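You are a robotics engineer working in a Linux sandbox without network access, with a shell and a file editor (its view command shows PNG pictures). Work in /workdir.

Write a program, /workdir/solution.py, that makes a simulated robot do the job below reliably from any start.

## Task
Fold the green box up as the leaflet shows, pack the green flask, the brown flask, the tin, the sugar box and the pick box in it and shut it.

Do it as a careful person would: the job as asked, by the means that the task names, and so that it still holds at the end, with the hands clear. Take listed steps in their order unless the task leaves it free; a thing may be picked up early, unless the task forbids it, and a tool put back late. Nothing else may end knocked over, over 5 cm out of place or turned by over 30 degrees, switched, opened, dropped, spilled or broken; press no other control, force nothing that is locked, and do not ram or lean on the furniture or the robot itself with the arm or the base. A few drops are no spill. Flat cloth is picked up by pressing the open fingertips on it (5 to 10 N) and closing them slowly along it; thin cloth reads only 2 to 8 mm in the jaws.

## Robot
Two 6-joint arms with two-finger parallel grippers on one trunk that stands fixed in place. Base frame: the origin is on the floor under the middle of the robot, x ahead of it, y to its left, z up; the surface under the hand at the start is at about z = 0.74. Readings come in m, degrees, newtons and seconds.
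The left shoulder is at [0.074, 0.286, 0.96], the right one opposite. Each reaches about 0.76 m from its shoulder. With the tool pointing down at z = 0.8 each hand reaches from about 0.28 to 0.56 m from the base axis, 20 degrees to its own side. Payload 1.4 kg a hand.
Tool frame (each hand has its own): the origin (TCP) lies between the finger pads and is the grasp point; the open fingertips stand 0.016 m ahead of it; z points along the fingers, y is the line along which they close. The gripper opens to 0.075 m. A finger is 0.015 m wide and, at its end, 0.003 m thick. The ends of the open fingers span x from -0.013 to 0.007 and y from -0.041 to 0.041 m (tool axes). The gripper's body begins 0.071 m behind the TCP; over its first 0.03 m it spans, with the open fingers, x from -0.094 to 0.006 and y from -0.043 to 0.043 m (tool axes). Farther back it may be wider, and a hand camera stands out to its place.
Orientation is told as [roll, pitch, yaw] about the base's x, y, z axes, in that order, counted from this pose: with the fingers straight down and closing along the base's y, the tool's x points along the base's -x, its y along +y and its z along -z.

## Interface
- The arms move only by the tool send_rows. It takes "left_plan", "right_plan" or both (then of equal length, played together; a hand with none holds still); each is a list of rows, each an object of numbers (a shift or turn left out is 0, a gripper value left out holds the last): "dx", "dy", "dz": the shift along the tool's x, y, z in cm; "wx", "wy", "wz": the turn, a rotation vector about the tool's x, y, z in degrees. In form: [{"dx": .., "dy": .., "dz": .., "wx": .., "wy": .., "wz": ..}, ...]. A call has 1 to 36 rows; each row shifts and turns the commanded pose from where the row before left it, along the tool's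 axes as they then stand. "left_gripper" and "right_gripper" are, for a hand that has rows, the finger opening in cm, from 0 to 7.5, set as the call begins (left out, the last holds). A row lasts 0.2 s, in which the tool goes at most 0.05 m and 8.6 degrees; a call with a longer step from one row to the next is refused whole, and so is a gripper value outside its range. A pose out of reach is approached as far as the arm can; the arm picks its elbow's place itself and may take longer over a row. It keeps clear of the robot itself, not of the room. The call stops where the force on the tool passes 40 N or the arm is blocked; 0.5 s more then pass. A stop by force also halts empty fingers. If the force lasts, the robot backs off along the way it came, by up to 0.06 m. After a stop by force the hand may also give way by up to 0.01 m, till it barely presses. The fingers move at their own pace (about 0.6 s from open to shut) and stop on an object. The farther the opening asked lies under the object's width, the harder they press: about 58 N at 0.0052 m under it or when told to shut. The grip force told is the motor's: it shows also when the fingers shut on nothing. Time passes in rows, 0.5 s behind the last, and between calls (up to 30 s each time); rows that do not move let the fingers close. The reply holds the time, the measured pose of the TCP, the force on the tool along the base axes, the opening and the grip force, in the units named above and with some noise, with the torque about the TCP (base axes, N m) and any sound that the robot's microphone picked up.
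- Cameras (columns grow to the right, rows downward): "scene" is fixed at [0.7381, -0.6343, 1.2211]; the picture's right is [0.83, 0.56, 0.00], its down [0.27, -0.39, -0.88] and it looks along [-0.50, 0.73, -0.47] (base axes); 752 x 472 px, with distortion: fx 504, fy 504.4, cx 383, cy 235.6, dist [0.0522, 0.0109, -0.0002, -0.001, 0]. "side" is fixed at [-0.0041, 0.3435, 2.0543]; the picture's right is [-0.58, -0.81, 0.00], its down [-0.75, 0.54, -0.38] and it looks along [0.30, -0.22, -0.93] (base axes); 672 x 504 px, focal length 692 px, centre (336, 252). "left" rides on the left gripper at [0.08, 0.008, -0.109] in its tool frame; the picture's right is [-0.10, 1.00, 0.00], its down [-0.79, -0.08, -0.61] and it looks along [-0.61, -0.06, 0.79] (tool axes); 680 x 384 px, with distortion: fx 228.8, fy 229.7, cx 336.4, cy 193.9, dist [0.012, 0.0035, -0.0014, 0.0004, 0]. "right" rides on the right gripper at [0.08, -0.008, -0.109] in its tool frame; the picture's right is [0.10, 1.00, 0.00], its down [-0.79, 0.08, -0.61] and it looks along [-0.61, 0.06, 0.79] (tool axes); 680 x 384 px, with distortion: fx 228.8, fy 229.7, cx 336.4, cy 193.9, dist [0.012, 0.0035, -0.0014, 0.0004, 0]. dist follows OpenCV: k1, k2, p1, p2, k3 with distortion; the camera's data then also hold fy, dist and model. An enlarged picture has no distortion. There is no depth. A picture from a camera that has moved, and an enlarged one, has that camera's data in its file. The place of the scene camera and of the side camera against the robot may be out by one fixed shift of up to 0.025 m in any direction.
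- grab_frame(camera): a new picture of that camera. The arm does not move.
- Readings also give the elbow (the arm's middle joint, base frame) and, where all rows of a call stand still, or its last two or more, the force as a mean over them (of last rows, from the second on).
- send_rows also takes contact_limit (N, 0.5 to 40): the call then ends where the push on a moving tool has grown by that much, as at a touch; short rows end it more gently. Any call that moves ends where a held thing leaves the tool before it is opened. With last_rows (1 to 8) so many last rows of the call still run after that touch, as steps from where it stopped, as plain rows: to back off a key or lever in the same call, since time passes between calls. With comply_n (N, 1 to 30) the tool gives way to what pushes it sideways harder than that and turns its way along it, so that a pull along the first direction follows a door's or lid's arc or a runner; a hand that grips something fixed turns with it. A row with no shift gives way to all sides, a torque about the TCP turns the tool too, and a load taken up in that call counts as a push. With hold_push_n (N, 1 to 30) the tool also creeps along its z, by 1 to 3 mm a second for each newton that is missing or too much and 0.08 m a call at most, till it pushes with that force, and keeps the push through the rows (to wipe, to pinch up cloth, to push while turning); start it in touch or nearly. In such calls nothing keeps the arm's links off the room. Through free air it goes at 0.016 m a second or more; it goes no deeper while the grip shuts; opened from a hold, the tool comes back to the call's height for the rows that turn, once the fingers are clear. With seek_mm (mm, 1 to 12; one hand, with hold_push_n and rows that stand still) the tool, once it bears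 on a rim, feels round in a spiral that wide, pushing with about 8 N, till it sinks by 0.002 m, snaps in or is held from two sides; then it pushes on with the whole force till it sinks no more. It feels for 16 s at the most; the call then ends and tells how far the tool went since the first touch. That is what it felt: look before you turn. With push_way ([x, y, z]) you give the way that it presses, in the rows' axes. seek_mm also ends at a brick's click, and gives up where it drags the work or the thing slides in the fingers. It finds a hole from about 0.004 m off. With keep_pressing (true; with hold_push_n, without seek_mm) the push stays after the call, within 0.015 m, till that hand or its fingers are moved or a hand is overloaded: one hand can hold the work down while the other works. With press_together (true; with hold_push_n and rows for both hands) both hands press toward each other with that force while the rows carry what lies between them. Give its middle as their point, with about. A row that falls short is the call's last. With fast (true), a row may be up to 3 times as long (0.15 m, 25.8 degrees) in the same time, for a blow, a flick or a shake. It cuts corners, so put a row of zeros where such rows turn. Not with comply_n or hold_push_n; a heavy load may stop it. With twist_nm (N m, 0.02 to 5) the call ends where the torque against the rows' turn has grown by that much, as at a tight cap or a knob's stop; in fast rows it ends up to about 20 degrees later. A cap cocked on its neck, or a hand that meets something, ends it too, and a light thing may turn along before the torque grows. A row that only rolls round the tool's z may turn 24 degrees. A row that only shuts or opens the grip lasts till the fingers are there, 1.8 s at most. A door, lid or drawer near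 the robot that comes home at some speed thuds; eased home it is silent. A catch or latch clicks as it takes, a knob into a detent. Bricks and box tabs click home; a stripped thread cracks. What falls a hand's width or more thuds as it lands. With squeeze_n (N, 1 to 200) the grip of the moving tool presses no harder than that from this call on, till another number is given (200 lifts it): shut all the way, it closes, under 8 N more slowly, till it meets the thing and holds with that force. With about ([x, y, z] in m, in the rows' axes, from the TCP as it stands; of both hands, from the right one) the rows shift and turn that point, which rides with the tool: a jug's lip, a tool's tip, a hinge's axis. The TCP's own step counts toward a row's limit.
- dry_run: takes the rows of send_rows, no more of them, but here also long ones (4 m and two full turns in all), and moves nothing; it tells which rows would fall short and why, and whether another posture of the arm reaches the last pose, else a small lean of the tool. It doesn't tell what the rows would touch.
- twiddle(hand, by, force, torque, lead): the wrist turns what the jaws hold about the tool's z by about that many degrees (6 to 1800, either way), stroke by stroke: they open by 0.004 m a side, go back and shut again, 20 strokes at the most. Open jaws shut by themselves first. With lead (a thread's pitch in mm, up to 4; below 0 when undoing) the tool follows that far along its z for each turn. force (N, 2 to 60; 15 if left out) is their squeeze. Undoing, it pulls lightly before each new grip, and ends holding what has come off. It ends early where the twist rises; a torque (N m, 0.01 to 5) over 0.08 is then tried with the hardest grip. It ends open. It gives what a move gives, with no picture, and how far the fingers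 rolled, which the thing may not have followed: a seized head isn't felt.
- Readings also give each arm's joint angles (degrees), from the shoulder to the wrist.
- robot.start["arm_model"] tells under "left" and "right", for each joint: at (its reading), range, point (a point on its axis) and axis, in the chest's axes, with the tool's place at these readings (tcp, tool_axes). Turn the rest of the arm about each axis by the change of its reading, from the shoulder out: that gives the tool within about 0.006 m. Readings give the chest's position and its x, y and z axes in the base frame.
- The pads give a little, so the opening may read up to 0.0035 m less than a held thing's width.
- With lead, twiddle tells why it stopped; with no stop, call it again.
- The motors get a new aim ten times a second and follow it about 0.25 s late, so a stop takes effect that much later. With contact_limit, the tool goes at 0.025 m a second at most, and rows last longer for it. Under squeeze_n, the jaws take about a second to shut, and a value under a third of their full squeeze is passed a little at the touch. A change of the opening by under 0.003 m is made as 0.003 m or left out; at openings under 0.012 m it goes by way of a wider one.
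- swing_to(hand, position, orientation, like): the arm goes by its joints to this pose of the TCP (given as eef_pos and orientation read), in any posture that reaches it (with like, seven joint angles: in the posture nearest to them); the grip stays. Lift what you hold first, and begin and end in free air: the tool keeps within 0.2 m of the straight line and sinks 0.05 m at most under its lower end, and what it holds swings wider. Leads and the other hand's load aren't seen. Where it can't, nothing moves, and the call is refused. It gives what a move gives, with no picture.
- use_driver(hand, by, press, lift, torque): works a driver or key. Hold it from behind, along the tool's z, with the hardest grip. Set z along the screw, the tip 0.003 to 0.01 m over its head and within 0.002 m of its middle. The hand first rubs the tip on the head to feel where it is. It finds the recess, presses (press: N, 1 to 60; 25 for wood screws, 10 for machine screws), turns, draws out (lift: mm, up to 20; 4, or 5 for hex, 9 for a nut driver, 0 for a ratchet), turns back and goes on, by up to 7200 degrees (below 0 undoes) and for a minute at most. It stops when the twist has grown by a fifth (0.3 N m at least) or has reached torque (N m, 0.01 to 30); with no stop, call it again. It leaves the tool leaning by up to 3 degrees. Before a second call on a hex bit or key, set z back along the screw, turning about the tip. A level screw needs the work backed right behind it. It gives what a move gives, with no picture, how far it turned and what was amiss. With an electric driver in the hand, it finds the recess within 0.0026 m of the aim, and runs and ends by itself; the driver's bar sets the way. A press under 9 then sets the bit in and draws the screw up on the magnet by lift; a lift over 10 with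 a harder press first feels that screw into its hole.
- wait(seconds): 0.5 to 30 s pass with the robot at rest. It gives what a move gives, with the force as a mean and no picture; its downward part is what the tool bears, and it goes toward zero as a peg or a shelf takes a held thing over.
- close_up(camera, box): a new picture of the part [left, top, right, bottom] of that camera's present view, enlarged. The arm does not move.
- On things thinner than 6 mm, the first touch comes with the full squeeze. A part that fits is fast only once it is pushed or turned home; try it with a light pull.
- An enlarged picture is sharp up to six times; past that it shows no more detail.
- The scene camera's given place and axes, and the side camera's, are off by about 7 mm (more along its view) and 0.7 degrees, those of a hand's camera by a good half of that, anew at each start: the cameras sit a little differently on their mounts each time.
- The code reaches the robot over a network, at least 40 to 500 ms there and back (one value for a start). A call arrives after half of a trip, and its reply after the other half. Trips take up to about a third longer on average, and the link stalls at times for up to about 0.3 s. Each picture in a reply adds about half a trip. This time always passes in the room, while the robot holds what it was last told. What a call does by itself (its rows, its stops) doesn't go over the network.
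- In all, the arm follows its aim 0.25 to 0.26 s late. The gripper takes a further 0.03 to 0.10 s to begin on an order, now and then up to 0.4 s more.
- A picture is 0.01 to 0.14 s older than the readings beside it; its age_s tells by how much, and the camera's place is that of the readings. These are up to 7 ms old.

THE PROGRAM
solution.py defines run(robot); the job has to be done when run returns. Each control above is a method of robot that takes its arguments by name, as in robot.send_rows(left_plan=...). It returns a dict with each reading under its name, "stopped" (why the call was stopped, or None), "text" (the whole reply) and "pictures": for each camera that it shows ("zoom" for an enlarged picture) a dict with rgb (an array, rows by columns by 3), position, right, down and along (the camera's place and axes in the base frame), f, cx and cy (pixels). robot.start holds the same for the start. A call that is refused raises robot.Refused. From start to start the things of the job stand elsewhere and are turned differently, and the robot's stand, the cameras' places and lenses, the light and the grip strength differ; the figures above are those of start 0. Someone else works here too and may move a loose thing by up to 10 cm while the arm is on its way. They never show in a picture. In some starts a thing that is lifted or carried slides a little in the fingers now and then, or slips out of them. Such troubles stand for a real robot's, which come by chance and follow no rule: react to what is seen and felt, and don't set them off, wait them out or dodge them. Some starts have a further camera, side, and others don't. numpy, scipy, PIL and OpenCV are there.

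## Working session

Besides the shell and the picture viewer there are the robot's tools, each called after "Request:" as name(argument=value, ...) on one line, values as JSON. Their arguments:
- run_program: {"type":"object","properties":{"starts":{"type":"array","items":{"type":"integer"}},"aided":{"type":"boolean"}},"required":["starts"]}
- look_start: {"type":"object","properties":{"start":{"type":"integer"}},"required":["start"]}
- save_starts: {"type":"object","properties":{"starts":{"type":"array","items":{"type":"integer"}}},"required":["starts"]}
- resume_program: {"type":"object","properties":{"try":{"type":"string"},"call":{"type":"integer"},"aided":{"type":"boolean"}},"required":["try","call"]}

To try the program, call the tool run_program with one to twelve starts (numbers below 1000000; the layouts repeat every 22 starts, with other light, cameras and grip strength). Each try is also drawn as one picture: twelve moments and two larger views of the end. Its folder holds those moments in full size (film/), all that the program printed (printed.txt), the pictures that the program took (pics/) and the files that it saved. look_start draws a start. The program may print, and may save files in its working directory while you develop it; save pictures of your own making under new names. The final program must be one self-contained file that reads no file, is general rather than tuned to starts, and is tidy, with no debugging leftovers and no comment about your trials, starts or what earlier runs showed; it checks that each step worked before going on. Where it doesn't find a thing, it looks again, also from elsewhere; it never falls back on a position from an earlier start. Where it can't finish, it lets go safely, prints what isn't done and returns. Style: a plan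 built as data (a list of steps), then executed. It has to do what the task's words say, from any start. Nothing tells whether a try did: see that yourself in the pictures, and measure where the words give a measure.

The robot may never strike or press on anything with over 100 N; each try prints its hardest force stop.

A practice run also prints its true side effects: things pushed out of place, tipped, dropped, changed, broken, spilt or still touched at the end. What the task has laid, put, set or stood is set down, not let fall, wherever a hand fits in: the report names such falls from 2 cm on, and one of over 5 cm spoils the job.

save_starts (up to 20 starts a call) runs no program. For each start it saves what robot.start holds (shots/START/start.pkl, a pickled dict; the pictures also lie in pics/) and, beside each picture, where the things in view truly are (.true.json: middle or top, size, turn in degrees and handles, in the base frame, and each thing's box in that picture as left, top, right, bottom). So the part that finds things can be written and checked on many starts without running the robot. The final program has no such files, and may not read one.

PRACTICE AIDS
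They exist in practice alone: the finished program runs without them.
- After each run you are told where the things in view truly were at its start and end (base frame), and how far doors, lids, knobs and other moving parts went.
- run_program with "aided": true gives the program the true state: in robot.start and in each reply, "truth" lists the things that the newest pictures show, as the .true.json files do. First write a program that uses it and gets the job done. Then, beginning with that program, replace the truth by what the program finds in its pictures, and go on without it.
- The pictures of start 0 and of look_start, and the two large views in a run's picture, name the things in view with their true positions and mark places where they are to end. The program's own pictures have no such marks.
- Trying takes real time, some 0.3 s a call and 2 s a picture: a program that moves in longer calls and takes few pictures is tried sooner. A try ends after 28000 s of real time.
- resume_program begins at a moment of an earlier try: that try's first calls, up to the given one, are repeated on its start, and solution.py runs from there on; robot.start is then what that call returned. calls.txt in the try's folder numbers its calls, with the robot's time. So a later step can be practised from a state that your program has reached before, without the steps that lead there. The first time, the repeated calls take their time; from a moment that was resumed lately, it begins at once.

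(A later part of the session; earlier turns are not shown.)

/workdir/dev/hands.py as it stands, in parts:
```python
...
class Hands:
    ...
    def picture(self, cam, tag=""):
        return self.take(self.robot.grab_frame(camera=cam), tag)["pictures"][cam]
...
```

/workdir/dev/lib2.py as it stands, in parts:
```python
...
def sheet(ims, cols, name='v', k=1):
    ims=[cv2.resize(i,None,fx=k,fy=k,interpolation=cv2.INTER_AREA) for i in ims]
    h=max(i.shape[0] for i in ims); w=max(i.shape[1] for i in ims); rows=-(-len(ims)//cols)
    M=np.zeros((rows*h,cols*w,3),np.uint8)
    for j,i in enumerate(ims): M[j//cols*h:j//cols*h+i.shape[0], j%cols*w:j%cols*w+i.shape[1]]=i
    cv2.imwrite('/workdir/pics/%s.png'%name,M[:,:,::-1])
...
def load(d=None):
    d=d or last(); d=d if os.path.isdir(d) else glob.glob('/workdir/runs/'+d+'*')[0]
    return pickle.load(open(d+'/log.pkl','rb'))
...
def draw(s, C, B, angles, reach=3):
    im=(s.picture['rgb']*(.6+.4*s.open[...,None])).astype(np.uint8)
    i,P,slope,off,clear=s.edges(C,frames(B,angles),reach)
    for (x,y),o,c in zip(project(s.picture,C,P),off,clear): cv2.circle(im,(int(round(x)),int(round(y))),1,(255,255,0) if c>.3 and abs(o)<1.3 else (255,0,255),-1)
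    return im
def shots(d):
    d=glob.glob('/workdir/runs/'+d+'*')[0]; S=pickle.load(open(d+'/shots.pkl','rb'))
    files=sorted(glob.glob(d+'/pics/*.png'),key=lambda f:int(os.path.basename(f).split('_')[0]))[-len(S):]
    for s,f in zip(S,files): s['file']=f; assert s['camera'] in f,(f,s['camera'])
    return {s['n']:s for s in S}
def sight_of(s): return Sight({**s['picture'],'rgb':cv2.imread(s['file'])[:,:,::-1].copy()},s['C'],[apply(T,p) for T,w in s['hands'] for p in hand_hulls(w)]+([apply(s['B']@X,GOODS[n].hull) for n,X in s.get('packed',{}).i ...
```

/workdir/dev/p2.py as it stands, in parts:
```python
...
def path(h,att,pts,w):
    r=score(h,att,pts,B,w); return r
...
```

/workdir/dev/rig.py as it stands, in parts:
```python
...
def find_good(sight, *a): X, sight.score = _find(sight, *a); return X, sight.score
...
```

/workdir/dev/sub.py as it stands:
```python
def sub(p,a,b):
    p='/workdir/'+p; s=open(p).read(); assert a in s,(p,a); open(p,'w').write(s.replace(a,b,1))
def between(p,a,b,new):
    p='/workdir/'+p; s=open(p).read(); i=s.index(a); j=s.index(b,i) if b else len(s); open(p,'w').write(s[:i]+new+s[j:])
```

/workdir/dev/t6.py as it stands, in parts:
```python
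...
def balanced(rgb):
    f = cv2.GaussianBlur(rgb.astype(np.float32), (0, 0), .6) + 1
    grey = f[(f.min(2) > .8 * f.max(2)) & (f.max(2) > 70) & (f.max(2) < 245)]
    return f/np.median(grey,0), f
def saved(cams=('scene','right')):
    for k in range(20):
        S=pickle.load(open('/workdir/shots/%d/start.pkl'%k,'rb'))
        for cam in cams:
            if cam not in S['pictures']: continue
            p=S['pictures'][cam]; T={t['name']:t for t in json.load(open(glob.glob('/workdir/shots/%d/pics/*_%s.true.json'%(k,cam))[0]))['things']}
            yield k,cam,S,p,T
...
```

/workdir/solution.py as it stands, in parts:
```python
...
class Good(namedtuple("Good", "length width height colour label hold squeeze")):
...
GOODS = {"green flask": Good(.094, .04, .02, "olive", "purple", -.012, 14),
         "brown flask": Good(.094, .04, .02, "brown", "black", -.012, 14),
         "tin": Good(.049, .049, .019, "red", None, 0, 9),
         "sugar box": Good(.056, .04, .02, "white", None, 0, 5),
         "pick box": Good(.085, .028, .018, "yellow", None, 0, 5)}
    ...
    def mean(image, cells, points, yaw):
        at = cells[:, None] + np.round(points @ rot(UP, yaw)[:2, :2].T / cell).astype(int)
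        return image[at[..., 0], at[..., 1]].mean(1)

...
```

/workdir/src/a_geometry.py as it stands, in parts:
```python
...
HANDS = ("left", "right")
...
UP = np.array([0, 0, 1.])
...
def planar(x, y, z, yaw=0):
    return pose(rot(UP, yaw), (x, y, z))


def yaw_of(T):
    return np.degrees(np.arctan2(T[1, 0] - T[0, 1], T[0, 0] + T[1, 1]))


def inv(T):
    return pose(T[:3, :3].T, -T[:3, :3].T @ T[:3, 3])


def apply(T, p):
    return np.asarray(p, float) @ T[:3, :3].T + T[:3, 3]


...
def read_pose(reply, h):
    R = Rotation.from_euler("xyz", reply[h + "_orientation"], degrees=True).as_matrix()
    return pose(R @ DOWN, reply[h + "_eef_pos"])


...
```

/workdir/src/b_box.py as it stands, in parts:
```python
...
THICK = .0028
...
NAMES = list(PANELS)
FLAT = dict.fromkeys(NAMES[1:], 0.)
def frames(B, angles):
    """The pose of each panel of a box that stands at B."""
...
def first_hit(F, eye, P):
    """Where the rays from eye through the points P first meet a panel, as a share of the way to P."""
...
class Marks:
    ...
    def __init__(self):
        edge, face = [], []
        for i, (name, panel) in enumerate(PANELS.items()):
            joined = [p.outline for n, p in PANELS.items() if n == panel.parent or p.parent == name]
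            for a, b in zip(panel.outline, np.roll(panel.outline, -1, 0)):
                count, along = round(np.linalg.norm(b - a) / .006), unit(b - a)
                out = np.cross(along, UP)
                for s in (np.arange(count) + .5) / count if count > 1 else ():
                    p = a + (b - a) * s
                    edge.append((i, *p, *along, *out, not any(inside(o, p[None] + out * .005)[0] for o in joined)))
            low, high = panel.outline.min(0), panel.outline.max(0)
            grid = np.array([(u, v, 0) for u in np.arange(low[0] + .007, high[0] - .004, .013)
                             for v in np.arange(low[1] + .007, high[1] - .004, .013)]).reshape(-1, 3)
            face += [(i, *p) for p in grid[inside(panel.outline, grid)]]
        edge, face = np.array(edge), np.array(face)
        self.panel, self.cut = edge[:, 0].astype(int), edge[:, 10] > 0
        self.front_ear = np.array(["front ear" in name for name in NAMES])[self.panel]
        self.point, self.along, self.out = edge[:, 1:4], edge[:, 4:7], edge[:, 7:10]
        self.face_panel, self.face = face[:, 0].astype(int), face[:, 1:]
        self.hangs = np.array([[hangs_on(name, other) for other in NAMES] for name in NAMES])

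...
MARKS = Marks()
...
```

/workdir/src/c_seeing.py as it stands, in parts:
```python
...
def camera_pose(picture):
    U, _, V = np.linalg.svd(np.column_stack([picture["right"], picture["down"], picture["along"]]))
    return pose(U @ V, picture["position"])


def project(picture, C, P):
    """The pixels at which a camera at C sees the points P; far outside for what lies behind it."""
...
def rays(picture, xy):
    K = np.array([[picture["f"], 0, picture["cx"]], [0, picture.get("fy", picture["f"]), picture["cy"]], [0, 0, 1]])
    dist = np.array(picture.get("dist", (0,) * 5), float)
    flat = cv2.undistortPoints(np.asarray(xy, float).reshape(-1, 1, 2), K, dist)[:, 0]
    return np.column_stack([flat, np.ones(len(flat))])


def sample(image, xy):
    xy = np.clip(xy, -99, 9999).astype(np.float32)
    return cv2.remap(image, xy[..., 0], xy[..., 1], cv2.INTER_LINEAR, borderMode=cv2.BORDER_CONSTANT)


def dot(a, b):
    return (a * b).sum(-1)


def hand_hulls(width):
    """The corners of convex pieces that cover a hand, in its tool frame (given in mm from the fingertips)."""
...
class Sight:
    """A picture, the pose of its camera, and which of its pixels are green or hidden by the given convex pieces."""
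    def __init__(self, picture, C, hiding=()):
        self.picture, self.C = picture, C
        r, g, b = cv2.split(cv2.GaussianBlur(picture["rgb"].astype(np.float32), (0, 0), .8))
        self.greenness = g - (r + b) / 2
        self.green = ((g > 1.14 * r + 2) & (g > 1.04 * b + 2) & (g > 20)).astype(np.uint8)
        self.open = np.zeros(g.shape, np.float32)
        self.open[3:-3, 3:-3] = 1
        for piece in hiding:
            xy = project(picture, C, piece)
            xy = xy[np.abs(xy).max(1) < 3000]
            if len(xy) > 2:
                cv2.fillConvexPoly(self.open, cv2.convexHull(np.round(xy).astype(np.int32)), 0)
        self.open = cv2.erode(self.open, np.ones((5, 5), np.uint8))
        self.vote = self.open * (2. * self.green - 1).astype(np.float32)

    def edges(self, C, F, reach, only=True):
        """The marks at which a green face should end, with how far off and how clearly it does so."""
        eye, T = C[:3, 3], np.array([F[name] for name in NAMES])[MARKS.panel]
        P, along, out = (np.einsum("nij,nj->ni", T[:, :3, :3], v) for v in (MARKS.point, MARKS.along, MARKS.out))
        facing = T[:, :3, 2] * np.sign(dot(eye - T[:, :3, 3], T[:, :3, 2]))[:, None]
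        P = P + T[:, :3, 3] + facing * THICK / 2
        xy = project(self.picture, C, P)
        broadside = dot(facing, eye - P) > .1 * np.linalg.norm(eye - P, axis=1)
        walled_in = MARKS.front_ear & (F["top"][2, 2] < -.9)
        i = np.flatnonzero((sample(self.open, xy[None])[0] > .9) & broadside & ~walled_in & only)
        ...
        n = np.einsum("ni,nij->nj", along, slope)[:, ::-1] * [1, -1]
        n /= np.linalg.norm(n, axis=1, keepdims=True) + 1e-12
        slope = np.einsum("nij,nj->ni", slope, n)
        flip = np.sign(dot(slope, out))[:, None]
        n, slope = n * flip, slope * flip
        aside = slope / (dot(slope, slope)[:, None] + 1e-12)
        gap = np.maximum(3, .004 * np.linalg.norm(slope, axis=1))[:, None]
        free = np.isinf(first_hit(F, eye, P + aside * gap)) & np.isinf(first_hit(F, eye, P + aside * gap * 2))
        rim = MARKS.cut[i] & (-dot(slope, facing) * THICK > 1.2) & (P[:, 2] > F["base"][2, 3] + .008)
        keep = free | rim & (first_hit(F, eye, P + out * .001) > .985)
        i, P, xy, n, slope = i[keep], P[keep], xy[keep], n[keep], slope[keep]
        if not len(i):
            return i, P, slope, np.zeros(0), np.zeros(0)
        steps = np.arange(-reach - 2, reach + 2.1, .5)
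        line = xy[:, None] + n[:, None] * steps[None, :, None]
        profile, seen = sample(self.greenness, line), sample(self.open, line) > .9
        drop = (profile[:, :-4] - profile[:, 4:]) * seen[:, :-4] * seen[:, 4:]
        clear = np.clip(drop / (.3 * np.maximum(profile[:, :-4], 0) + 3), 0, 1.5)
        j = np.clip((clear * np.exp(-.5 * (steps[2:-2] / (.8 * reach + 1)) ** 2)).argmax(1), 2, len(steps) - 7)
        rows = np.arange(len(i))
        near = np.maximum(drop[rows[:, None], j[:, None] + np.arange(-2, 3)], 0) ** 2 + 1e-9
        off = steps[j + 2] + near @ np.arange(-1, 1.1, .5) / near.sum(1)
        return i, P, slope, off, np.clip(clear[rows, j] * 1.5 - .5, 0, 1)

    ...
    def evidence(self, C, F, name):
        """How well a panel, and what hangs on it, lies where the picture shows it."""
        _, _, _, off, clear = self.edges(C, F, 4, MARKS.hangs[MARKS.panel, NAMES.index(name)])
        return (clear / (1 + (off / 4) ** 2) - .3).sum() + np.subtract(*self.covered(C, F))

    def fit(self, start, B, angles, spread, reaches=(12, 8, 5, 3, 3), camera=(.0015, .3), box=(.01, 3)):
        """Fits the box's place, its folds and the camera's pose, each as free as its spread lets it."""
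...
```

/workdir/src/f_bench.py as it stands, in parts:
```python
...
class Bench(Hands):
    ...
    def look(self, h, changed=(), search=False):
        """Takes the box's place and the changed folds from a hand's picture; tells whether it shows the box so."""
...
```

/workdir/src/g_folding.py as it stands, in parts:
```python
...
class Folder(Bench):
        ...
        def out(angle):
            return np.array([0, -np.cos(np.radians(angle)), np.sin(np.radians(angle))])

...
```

View /workdir/runs/078_start5/film.png

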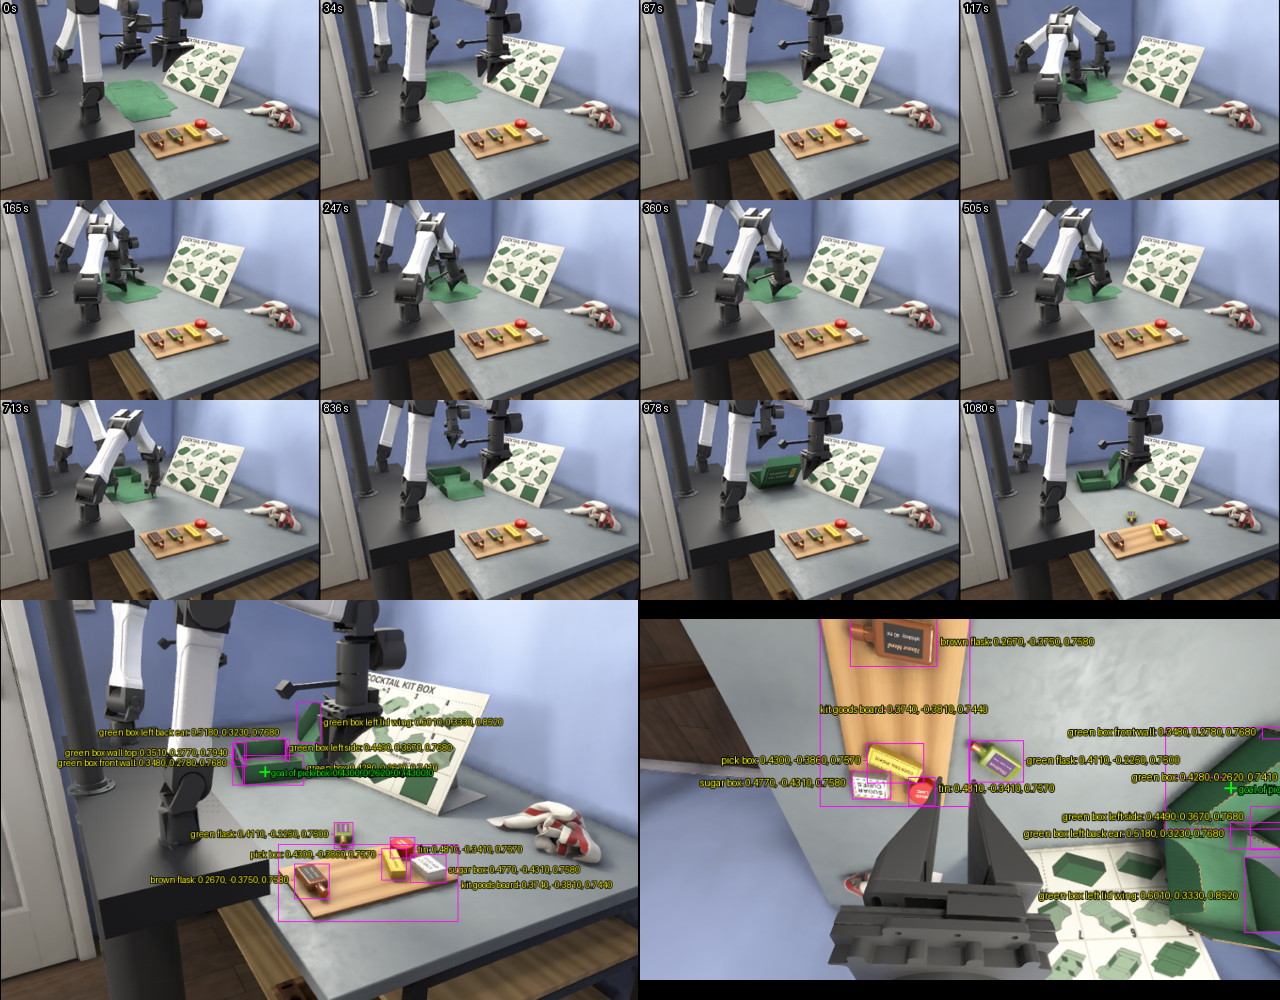

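```bash
cd /workdir
cat > dev/t7.py <<'E'
from lib2 import *
S=shots('078_start7'); s=S[289]; si=sight_of(s)
print(s['angles']['near back ear'], s['tA'])
tA={**FLAT,**s['tA']}
f=si.fit(si.C,s['B'],tA,{n:3 for n in tA})
print([ (int(a),round(si.evidence(f.camera,frames(f.place,{**f.angles,'near back ear':a}),'near back ear'),1)) for a in np.arange(20,112,6.)])
sheet([draw(si,f.camera,f.place,f.angles),draw(si,f.camera,f.place,{**f.angles,'near back ear':45})],1,k=1.4)
E
cd dev && python t7.py; cat t3.py
```

```text
93.38 {'near back ear': 97.4, 'near wing': 0.1, 'near': 89.6, 'lid': 0.0, 'back': -0.0, 'near front ear': 89.6, 'flap': 0.1, 'front': 89.5, 'top': 91.9, 'far': 89.9, 'inner': 87.3, 'far front ear': 89.6, 'far back ear': 83.7, 'far wing': 0.1}
[(20, np.float64(288.0)), (26, np.float64(289.7)), (32, np.float64(290.7)), (38, np.float64(291.5)), (44, np.float64(291.9)), (50, np.float64(292.0)), (56, np.float64(291.8)), (62, np.float64(291.8)), (68, np.float64(291.3)), (74, np.float64(291.3)), (80, np.float64(290.8)), (86, np.float64(290.7)), (92, np.float64(290.6)), (98, np.float64(290.5)), (104, np.float64(290.4)), (110, np.float64(288.7))]
exec(open('/workdir/dev/lib2.py').read())
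for f in sorted(glob.glob('/workdir/src/[e-f]_*.py')): exec(compile(open(f).read(), f, 'exec'))
class Off(Bench):
    def __init__(s,shot): s.B,s.angles,s.si=shot['B'],dict(shot['angles']),sight_of(shot)
    def sight(s,h,goods_hide=False): return s.si
def replay(runs,verbose=3.5):
    E=[];bad=0;out=[]
    for r,last in runs:
        for n,s in shots(r).items():
            if 'changed' not in s or s['tB'] is None or n>last: continue
            o=Off(s); ok=o.look(s['camera'],s['changed'],s['search']); D=inv(o.B)@s['tB']; e=np.r_[D[:2,3]*1000,yaw_of(D)]
            da={k:round(o.angles[k]-s['tA'].get(k,0)) for k in s['changed'] if abs(o.angles[k]-s['tA'].get(k,0))>4}
            if ok: E.append(e)
            if not ok or np.abs(e).max()>verbose: out.append('%s:%d%s%s %s'%(r[:3],n,s['by'][-2][0] if s['by'][-1]=='look' else s['by'][-3][0],'' if ok else ' BAD',np.round(e).astype(int)))
            if da: out.append('%d %s'%(n,da))
    E=np.array(E); print(len(E),'mean',E.mean(0).round(1),'rms',np.sqrt((E**2).mean(0)).round(1)); print(*out,sep=' | ')
if __name__=='__main__': replay([(a.split(':')[0],int((a+':9999').split(':')[1])) for a in sys.argv[1:]])
```

View /workdir/pics/v.png

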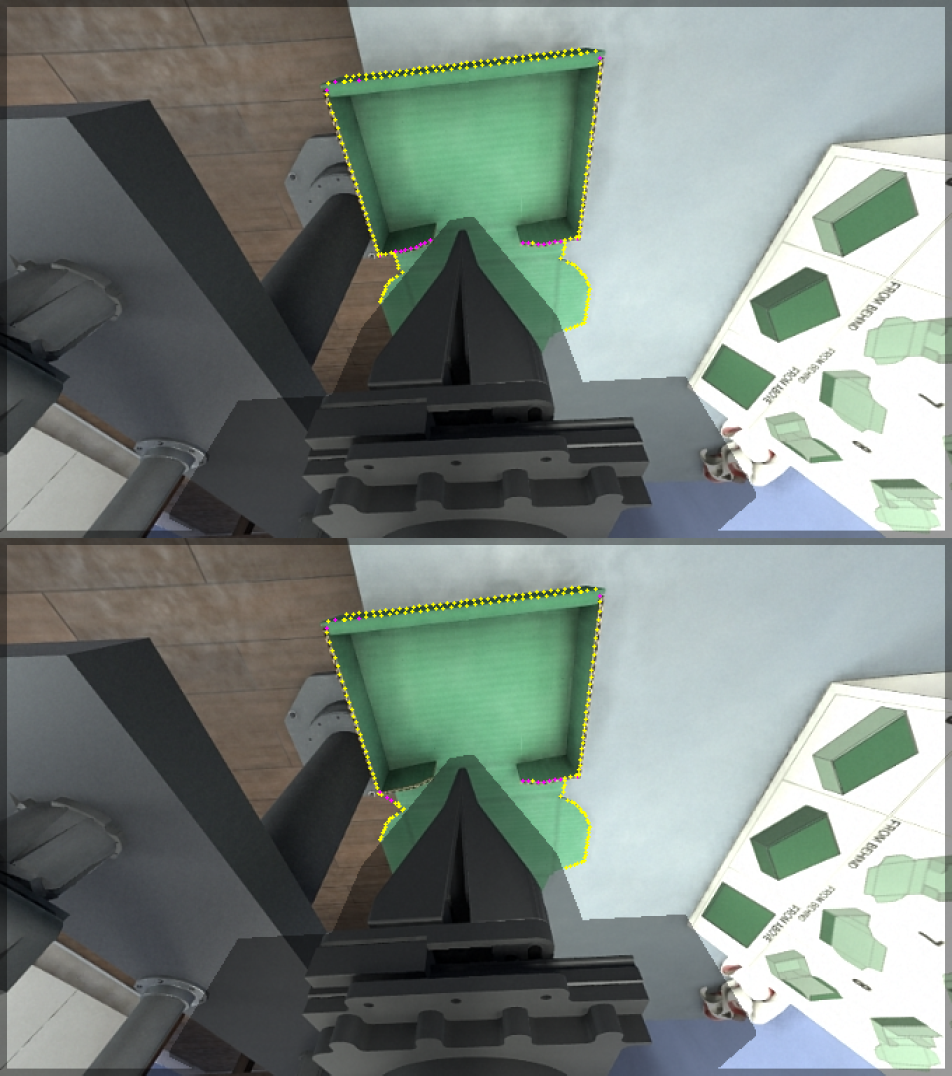

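```bash
cd /workdir && cat dev/sub.py; cat > dev/t3.py <<'E'
exec(open('/workdir/dev/lib2.py').read())
for f in sorted(glob.glob('/workdir/src/[e-f]_*.py')): exec(compile(open(f).read(), f, 'exec'))
class Off(Bench):
    def __init__(s,shot): s.B,s.angles,s.si=shot['B'],dict(shot['angles']),sight_of(shot)
    def sight(s,h,goods_hide=False): return s.si
def one(r):
    E=[];out=[];A={}
    for n,s in shots(r).items():
        if 'changed' not in s or s['tB'] is None: continue
        o=Off(s); ok=o.look(s['camera'],s['changed'],s['search']); D=inv(o.B)@s['tB']; e=np.r_[D[:2,3]*1000,yaw_of(D)]
        for k in s['changed']: A.setdefault(k.replace('far','').replace('near','').strip() or 'side',[]).append(o.angles[k]-s['tA'].get(k,0))
        da={k:round(o.angles[k]-s['tA'].get(k,0)) for k in s['changed'] if abs(o.angles[k]-s['tA'].get(k,0))>7}
        if ok: E.append(e)
        if not ok or np.abs(e-np.median(E[-9:] or [e],0)).max()>6: out.append('%s:%d%s %s'%(r[1:3]+r[9:],n,'' if ok else ' BAD',np.round(e).astype(int)))
        if da: out.append('%s:%d %s'%(r[1:3]+r[9:],n,da))
    return E,out,A
if __name__=='__main__':
    from multiprocessing import Pool
    runs=[os.path.basename(d) for a in sys.argv[1:] for d in sorted(glob.glob('/workdir/runs/'+a+'*'))]
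    R=Pool(2).map(one,runs); E=np.array([e for r in R for e in r[0]]); print(len(E),'mean',E.mean(0).round(1),'rms',np.sqrt((E**2).mean(0)).round(2))
    for k in sorted({k for r in R for k in r[2]}): a=np.array([x for r in R for x in r[2].get(k,[])]); print('%s %.1f+-%.1f'%(k,a.mean(),a.std()),end='; ')
    print(); print(*[o for r in R for o in r[1]],sep=' | ')
E
export OMP_NUM_THREADS=1 OPENBLAS_NUM_THREADS=1; time python dev/t3.py 078
```

```text
def sub(p,a,b):
    p='/workdir/'+p; s=open(p).read(); assert a in s,(p,a); open(p,'w').write(s.replace(a,b,1))
def between(p,a,b,new):
    p='/workdir/'+p; s=open(p).read(); i=s.index(a); j=s.index(b,i) if b else len(s); open(p,'w').write(s[:i]+new+s[j:])
244 mean [-0.3 -1.6  0.1] rms [1.68 2.54 0.48]
back -0.6+-0.9; back ear -6.5+-21.5; flap 0.9+-1.0; front -0.8+-3.0; front ear 3.2+-2.3; lid 1.6+-2.6; side -0.3+-1.0; top 4.1+-3.6; wing 0.6+-1.0; 
7810:118 {'top': 8} | 7810:181 {'top': 10} | 784:142 {'near front ear': 7} | 784:154 {'near back ear': 8} | 785:154 {'near back ear': 8} | 785:166 {'far back ear': 8} | 785:192 [-1  6  0] | 787:97 [ 1  4 -1] | 787:155 {'top': 11} | 787:289 {'near back ear': -52} | 787:297 {'near back ear': -53} | 787:310 {'near back ear': -52}
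real	0m16.207s
user	0m28.937s
sys	0m0.546s
```

```bash
cd /workdir && cp -r src /tmp/src_078 && python - <<'E'
import sys; sys.path.insert(0,'dev')
from sub import *
sub('src/c_seeing.py','''        self.greenness = g - (r + b) / 2
''','''        self.greenness, self.shade = g - (r + b) / 2, g
''')
sub('src/c_seeing.py','''"""The marks at which a green face should end, with how far off and how clearly it does so."""''','''"""The marks at which the green, or its shade, should change, with how far off and how clearly it does so."""''')
between('src/c_seeing.py','        rim = MARKS.cut[i]','        if not len(i):','''        raised = MARKS.cut[i] & (np.abs(facing[:, 2]) < .85)
        keep = free | raised & (first_hit(F, eye, P + out * .001) > .985)
        i, P, xy, n, slope, free = i[keep], P[keep], xy[keep], n[keep], slope[keep], free[keep, None]
''')
between('src/c_seeing.py','        profile, seen = sample','        j = np.clip(','''        profile, seen = np.where(free, sample(self.greenness, line), sample(self.shade, line)), sample(self.open, line) > .9
        drop = (profile[:, :-4] - profile[:, 4:]) * seen[:, :-4] * seen[:, 4:]
        drop = np.where(free, drop, np.abs(drop))
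        clear = np.clip(drop / (.3 * np.maximum(profile[:, :-4], 0) + 3), 0, 1.5)
''')
E
export OMP_NUM_THREADS=1 OPENBLAS_NUM_THREADS=1; python dev/t3.py 078; cd dev; python t7.py | tail -1 | sed 's/np.float64//g'
```

```text
243 mean [-0.3 -1.8  0.1] rms [1.7  2.67 0.49]
back -0.1+-1.7; back ear 0.7+-1.5; flap 0.6+-0.7; front -0.5+-3.1; front ear 6.1+-2.8; lid -1.5+-6.7; side 0.2+-1.5; top 3.8+-3.5; wing 0.4+-1.2; 
7810:103 [ 0 -9 -1] | 7810:118 {'top': 7} | 7810:129 {'far front ear': 8} | 7810:142 {'near front ear': 8} | 7810:181 {'top': 10} | 7810:222 BAD [-1 -1  0] | 7810:596 {'lid': -16} | 784:142 {'near front ear': 10} | 785:192 [-1  5  0] | 787:155 {'top': 10} | 787:167 {'far front ear': 8}
[(20, (286.7)), (26, (288.9)), (32, (290.4)), (38, (291.4)), (44, (292.3)), (50, (292.9)), (56, (292.7)), (62, (293.0)), (68, (293.2)), (74, (293.8)), (80, (294.4)), (86, (297.4)), (92, (303.0)), (98, (309.0)), (104, (302.5)), (110, (294.0))]
```

```bash
cd /workdir && python - <<'E'
import sys; sys.path.insert(0,'dev')
from sub import *
between('src/c_seeing.py','        raised = MARKS.cut[i]','        if not len(i):','''        rim = (-dot(slope, facing) * THICK > 1.2) & (P[:, 2] > F["base"][2, 3] + .008)
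        shaded = MARKS.back_ear[i] & (np.abs(facing[:, 2]) < .85) & ~free
        keep = free | MARKS.cut[i] & (rim | shaded) & (first_hit(F, eye, P + out * .001) > .985)
        i, P, xy, n, slope, shaded = i[keep], P[keep], xy[keep], n[keep], slope[keep], shaded[keep, None]
''')
sub('src/c_seeing.py','np.where(free, sample(self.greenness, line), sample(self.shade, line))','np.where(shaded, sample(self.shade, line), sample(self.greenness, line))')
sub('src/c_seeing.py','np.where(free, drop, np.abs(drop))','np.where(shaded, np.abs(drop), drop)')
sub('src/b_box.py','''        self.front_ear = np.array(["front ear" in name for name in NAMES])[self.panel]
''','''        self.front_ear, self.back_ear = (np.array([ear in name for name in NAMES])[self.panel] for ear in ("front ear", "back ear"))
''')
E
export OMP_NUM_THREADS=1 OPENBLAS_NUM_THREADS=1; python dev/t3.py 078 067
```

```text
365 mean [-0.3 -1.6 -0. ] rms [1.59 2.67 0.46]
back -0.6+-1.1; back ear 0.7+-1.5; flap 0.9+-1.0; front -2.0+-3.0; front ear 4.1+-2.2; lid -0.2+-6.4; side -0.2+-0.8; top 10.9+-19.0; wing 0.3+-1.2; 
7810:103 [ 0 -9  0] | 7810:118 {'top': 7} | 7810:181 {'top': 10} | 7810:596 {'lid': -15} | 785:192 [-1  6  0] | 787:97 [ 1  4 -1] | 787:109 [ 2  5 -1] | 787:155 {'top': 11} | 6710:181 {'top': 71} | 674:101 [ 0 -7  0] | 675:115 {'top': 10} | 675:173 {'top': 69} | 675:187 [-2  8  0] | 677:99 [2 6 0] | 677:156 {'top': 12} | 677:225 {'top': 13} | 677:227 [0 5 0]
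```

```bash
cd /workdir && cat > dev/t8.py <<'E'
from lib2 import *
def cases(runs):
    for r in runs:
        for d in sorted(glob.glob('/workdir/runs/'+r+'*')):
            for n,s in shots(os.path.basename(d)).items():
                if 'good' in s and s['camera']!='scene' and s['good'] in s['tG']:
                    t=s['tG'][s['good']]; Y=s['off']@planar(*t['centre'],t['yaw']); Y[2,3]=t['centre'][2]-GOODS[s['good']].height/2
                    yield d[-11:],n,s,Y
if __name__=='__main__':
    ims=[]
    for d,n,s,Y in sorted(cases(sys.argv[1:]),key=lambda c:c[2]['good']):
        si=sight_of(s); x,y=project(si.picture,si.C,Y[:3,3]+.01*UP); d0=np.linalg.norm(si.C[:3,3]-Y[:3,3]); h=.07*229/d0
        M=np.array([[64/h,0,64-x*64/h],[0,64/h,64-y*64/h]]); ims.append(cv2.warpAffine(si.picture['rgb'],M,(128,128)))
    sheet(ims,9)
E
cd dev && python t8.py 078
```

```text
(no output)
```

View /workdir/pics/v.png

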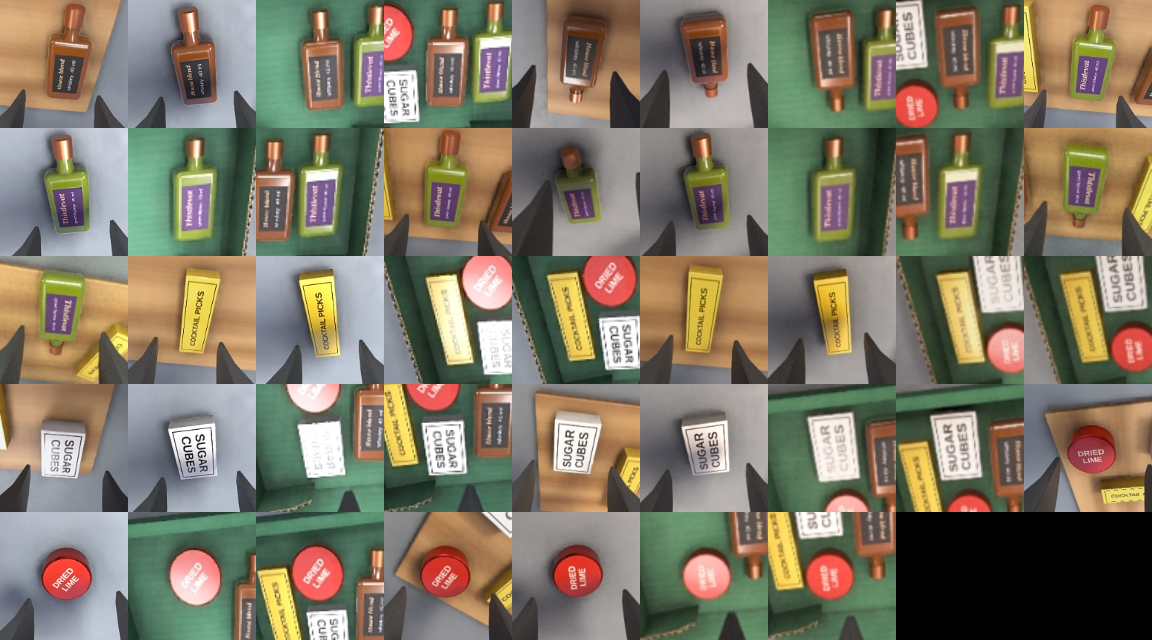

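```bash
cd /workdir && ls shots | tr '\n' ' '; ls shots/3 shots/3/pics; cat dev/t6.py; python - <<'E'
import sys; sys.path.insert(0,'dev')
from lib2 import *
sheet([cv2.resize(pickle.load(open('shots/%d/start.pkl'%i,'rb'))['pictures']['right']['rgb'],(320,181),interpolation=cv2.INTER_AREA) for i in range(20)],4)
E
```

```text
0 1 10 11 12 13 14 15 16 17 18 19 2 3 4 5 6 7 8 9 shots/3:
pics
start.pkl

shots/3/pics:
000_left.json
000_left.png
000_left.true.json
000_right.json
000_right.png
000_right.true.json
000_scene.json
000_scene.png
000_scene.true.json
000_side.json
000_side.png
000_side.true.json
exec(open('/workdir/dev/lib2.py').read())
def balanced(rgb):
    f = cv2.GaussianBlur(rgb.astype(np.float32), (0, 0), .6) + 1
    grey = f[(f.min(2) > .8 * f.max(2)) & (f.max(2) > 70) & (f.max(2) < 245)]
    return f/np.median(grey,0), f
def saved(cams=('scene','right')):
    for k in range(20):
        S=pickle.load(open('/workdir/shots/%d/start.pkl'%k,'rb'))
        for cam in cams:
            if cam not in S['pictures']: continue
            p=S['pictures'][cam]; T={t['name']:t for t in json.load(open(glob.glob('/workdir/shots/%d/pics/*_%s.true.json'%(k,cam))[0]))['things']}
            yield k,cam,S,p,T
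if __name__=='__main__':
    out={}
    for k,cam,S,p,T in saved():
        si=Sight(p,camera_pose(p),[apply(read_pose(S,h),q) for h in HANDS for q in hand_hulls(.075)]); b,f=balanced(p['rgb']); hsv=cv2.cvtColor(b.astype(np.float32),cv2.COLOR_RGB2HSV)
        for n,g in GOODS.items():
            t=T.get(n)
            if not t or 'box' not in t: continue
            X=planar(*t['centre'][:2],.748,t['yaw']); sq=np.array([(x*g.length/2,y*g.width/2,z*g.height) for x in(-1,1) for y in(-1,1) for z in(0,1)])
            xy=project(p,si.C,apply(X,sq)); d=np.reshape(t['box'],(2,2)).mean(0)-(xy.min(0)+xy.max(0))/2
            if (sample(si.open,(xy+d)[None])<1).any(): continue
            parts={n:[(x,y,g.height) for x in np.linspace(-.35,.35,6)*g.length for y in np.linspace(-.3,.3,4)*g.width],'tan':[(x,y*(g.width/2+.012),0) for x in(-.01,0,.01) for y in(-1,1)] if n=='pick box' else []}
            if g.label: parts={n:[(x,y*.0165,.017) for x in np.linspace(-.04,.012,8) for y in(-1,1)]+[(x,y,.018) for x in(-.042,.014) for y in(-.008,0,.008)], n+' label':[(x,y,.02) for x in np.linspace(-.028,.002,5) for y in(-.007,0,.007)], 'cap':[(x,0,.016) for x in(.036,.04,.043)]}
            for c,P in parts.items():
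                if P:
                    v=np.median(sample(b.astype(np.float32),(project(p,si.C,apply(X,P))+d)[None])[0],0); h=cv2.cvtColor(v[None,None].astype(np.float32),cv2.COLOR_RGB2HSV)[0,0]; h[0]=(h[0]+30)%360-30
                    out.setdefault(c,[]).append(h)
        g=hsv[cv2.erode(si.green,np.ones((9,9),np.uint8))>0]
        if len(g)>500: out.setdefault('card',[]).append(np.median(g,0))
    for c,v in out.items():
        v=np.array(v); print('%-18s'%c,len(v),*[np.round(np.percentile(v[:,i],(0,10,50,90,100))*m).astype(int) for i,m in enumerate((1,100,100))])
```

View /workdir/pics/v.png

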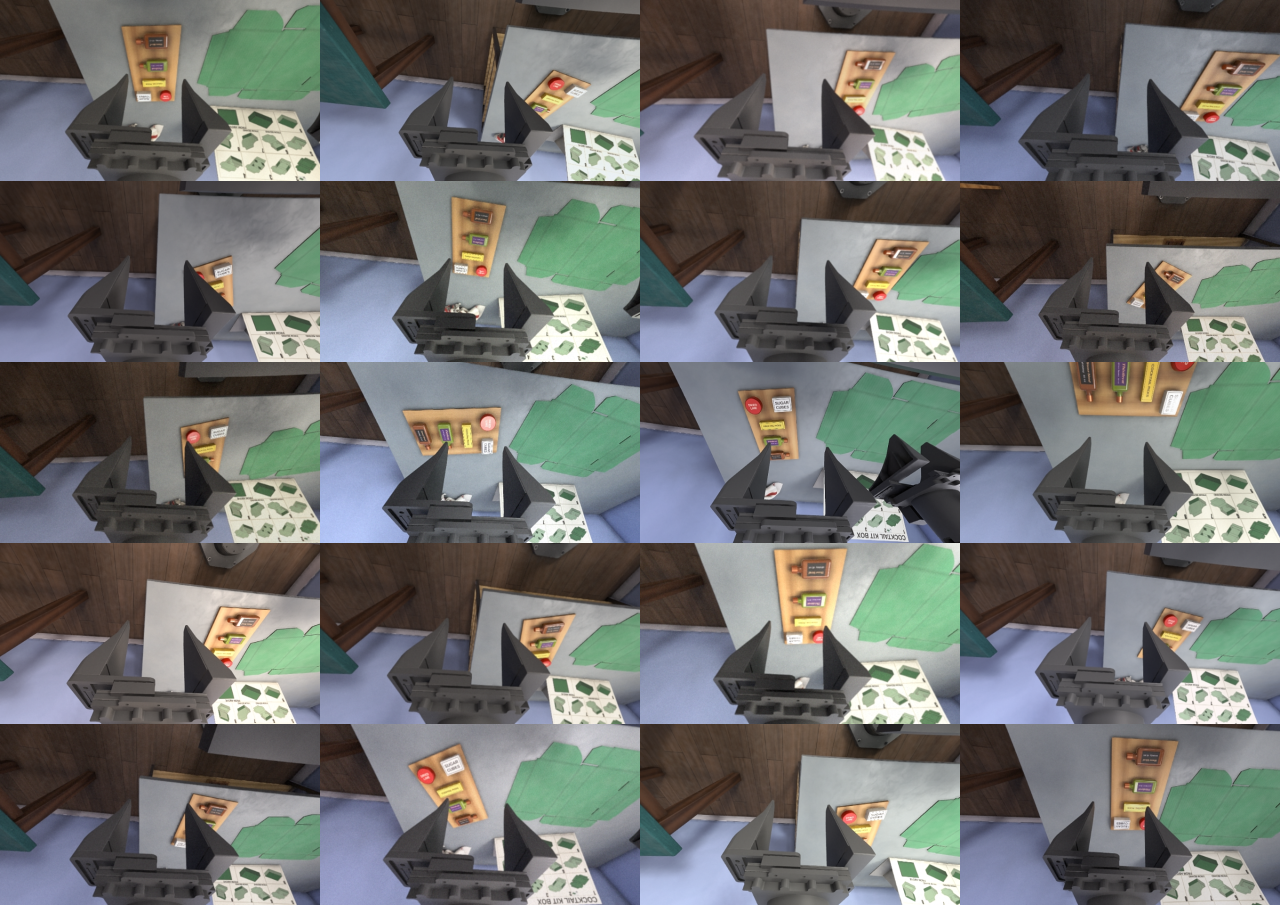

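```bash
cd /workdir && cat > dev/t9.py <<'E'
from t8 import *
from t6 import balanced, saved
def allcases():
    for d,n,s,Y in cases(['078','065']+sys.argv[1:]): yield d+':%d'%n,sight_of(s),s['good'],Y,s['B']
    for k,cam,S,p,T in saved(('right',)):
        si=Sight(p,camera_pose(p),[apply(read_pose(S,h),q) for h in HANDS for q in hand_hulls(.075)])
        for n,g in GOODS.items():
            t=T.get(n)
            if not t or 'box' not in t: continue
            X=planar(*t['centre'][:2],.748,t['yaw']); sq=np.array([(x*g.length/2,y*g.width/2,z*g.height) for x in(-1,1) for y in(-1,1) for z in(0,1)])
            xy=project(p,si.C,apply(X,sq)); d=np.reshape(t['box'],(2,2)).mean(0)-(xy.min(0)+xy.max(0))/2
            if (sample(si.open,(xy+d)[None])<1).any(): continue
            r=si.C[:3,:3]@rays(p,project(p,si.C,X[:3,3]+.01*UP)+d)[0]; X[:2,3]=(si.C[:3,3]+r*(.758-si.C[2,3])/r[2])[:2]
            yield 's%d'%k,si,n,X,planar(.4,.5,.74)
if __name__=='__main__':
    out={}
    for tag,si,n,Y,B in allcases():
        X,score=find_good(si,n,Y[:2,3],.009,B); g=GOODS[n]
        if abs((yaw_of(inv(X)@Y)+90)%180-90)>12 and n!='tin' or g.label and abs(yaw_of(inv(X)@Y))>90: X=Y
        b,f=balanced(si.picture['rgb']); hsv=cv2.cvtColor(b.astype(np.float32),cv2.COLOR_RGB2HSV); hsv[...,0]=(hsv[...,0]+30)%360-30
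        parts={n:[(x,y,g.height) for x in np.linspace(-.35,.35,6)*g.length for y in np.linspace(-.3,.3,4)*g.width]}
        if n=='pick box' and Y[2,3]>.746: parts['tan']=[(x,y*(g.width/2+.014),0) for x in(-.02,-.01,0,.01,.02) for y in(-1,1)]
        if g.label: parts={n:[(x,y*.0165,.015) for x in np.linspace(-.04,.012,8) for y in(-1,1)]+[(x,y,.018) for x in(-.042,.014) for y in(-.008,0,.008)], n+' label':[(x,y,.02) for x in np.linspace(-.028,.002,5) for y in(-.007,0,.007)], 'cap':[(x,y,.014) for x in(.036,.04,.043) for y in (-.004,0,.004)]}
        for c,P in parts.items():
            xy=np.round(project(si.picture,si.C,apply(X,P))).astype(int).clip(0,(679,383)); v=hsv[xy[:,1],xy[:,0]]; out.setdefault(c,[]).append(v)
    for c,v in out.items():
        m=np.array([np.median(x,0) for x in v]); a=np.vstack(v)
        print('%-18s'%c,len(v),*[np.round(np.percentile(m[:,i],(0,10,50,90,100))*k).astype(int) for i,k in enumerate((1,100,100))],'px hue',np.percentile(a[:,0],(10,25,75,90)).round())
E
cd dev; python t9.py
```

```text
green flask        19 [55 56 64 67 70] [27 37 47 61 66] [ 81  88 106 114 127] px hue [44. 58. 66. 68.]
green flask label  19 [-10 279 288 306 313] [22 23 29 40 43] [ 55  67  92 108 128] px hue [-18.  37. 301. 319.]
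cap                40 [16 18 21 24 28] [43 49 58 63 77] [ 73 104 117 154 175] px hue [17. 19. 23. 27.]
brown flask        21 [17 19 20 22 25] [39 41 55 62 65] [ 80  85 100 121 131] px hue [17. 19. 22. 24.]
brown flask label  21 [ 0 15 21 25 30] [ 4  9 12 24 26] [ 32  40  71  82 103] px hue [ 5. 15. 25. 30.]
tin                21 [-2  2  4  8 13] [31 36 65 73 79] [113 141 161 180 189] px hue [ 1.  2.  7. 13.]
sugar box          24 [-12   2  26  37  41] [ 1  4  5 10 11] [113 129 157 174 190] px hue [-2. 15. 35. 41.]
pick box           17 [43 44 47 52 53] [30 40 57 65 70] [144 150 167 177 181] px hue [43. 45. 49. 53.]
tan                11 [29 29 30 31 31] [45 46 50 53 54] [123 123 131 133 137] px hue [28. 29. 31. 32.]
```

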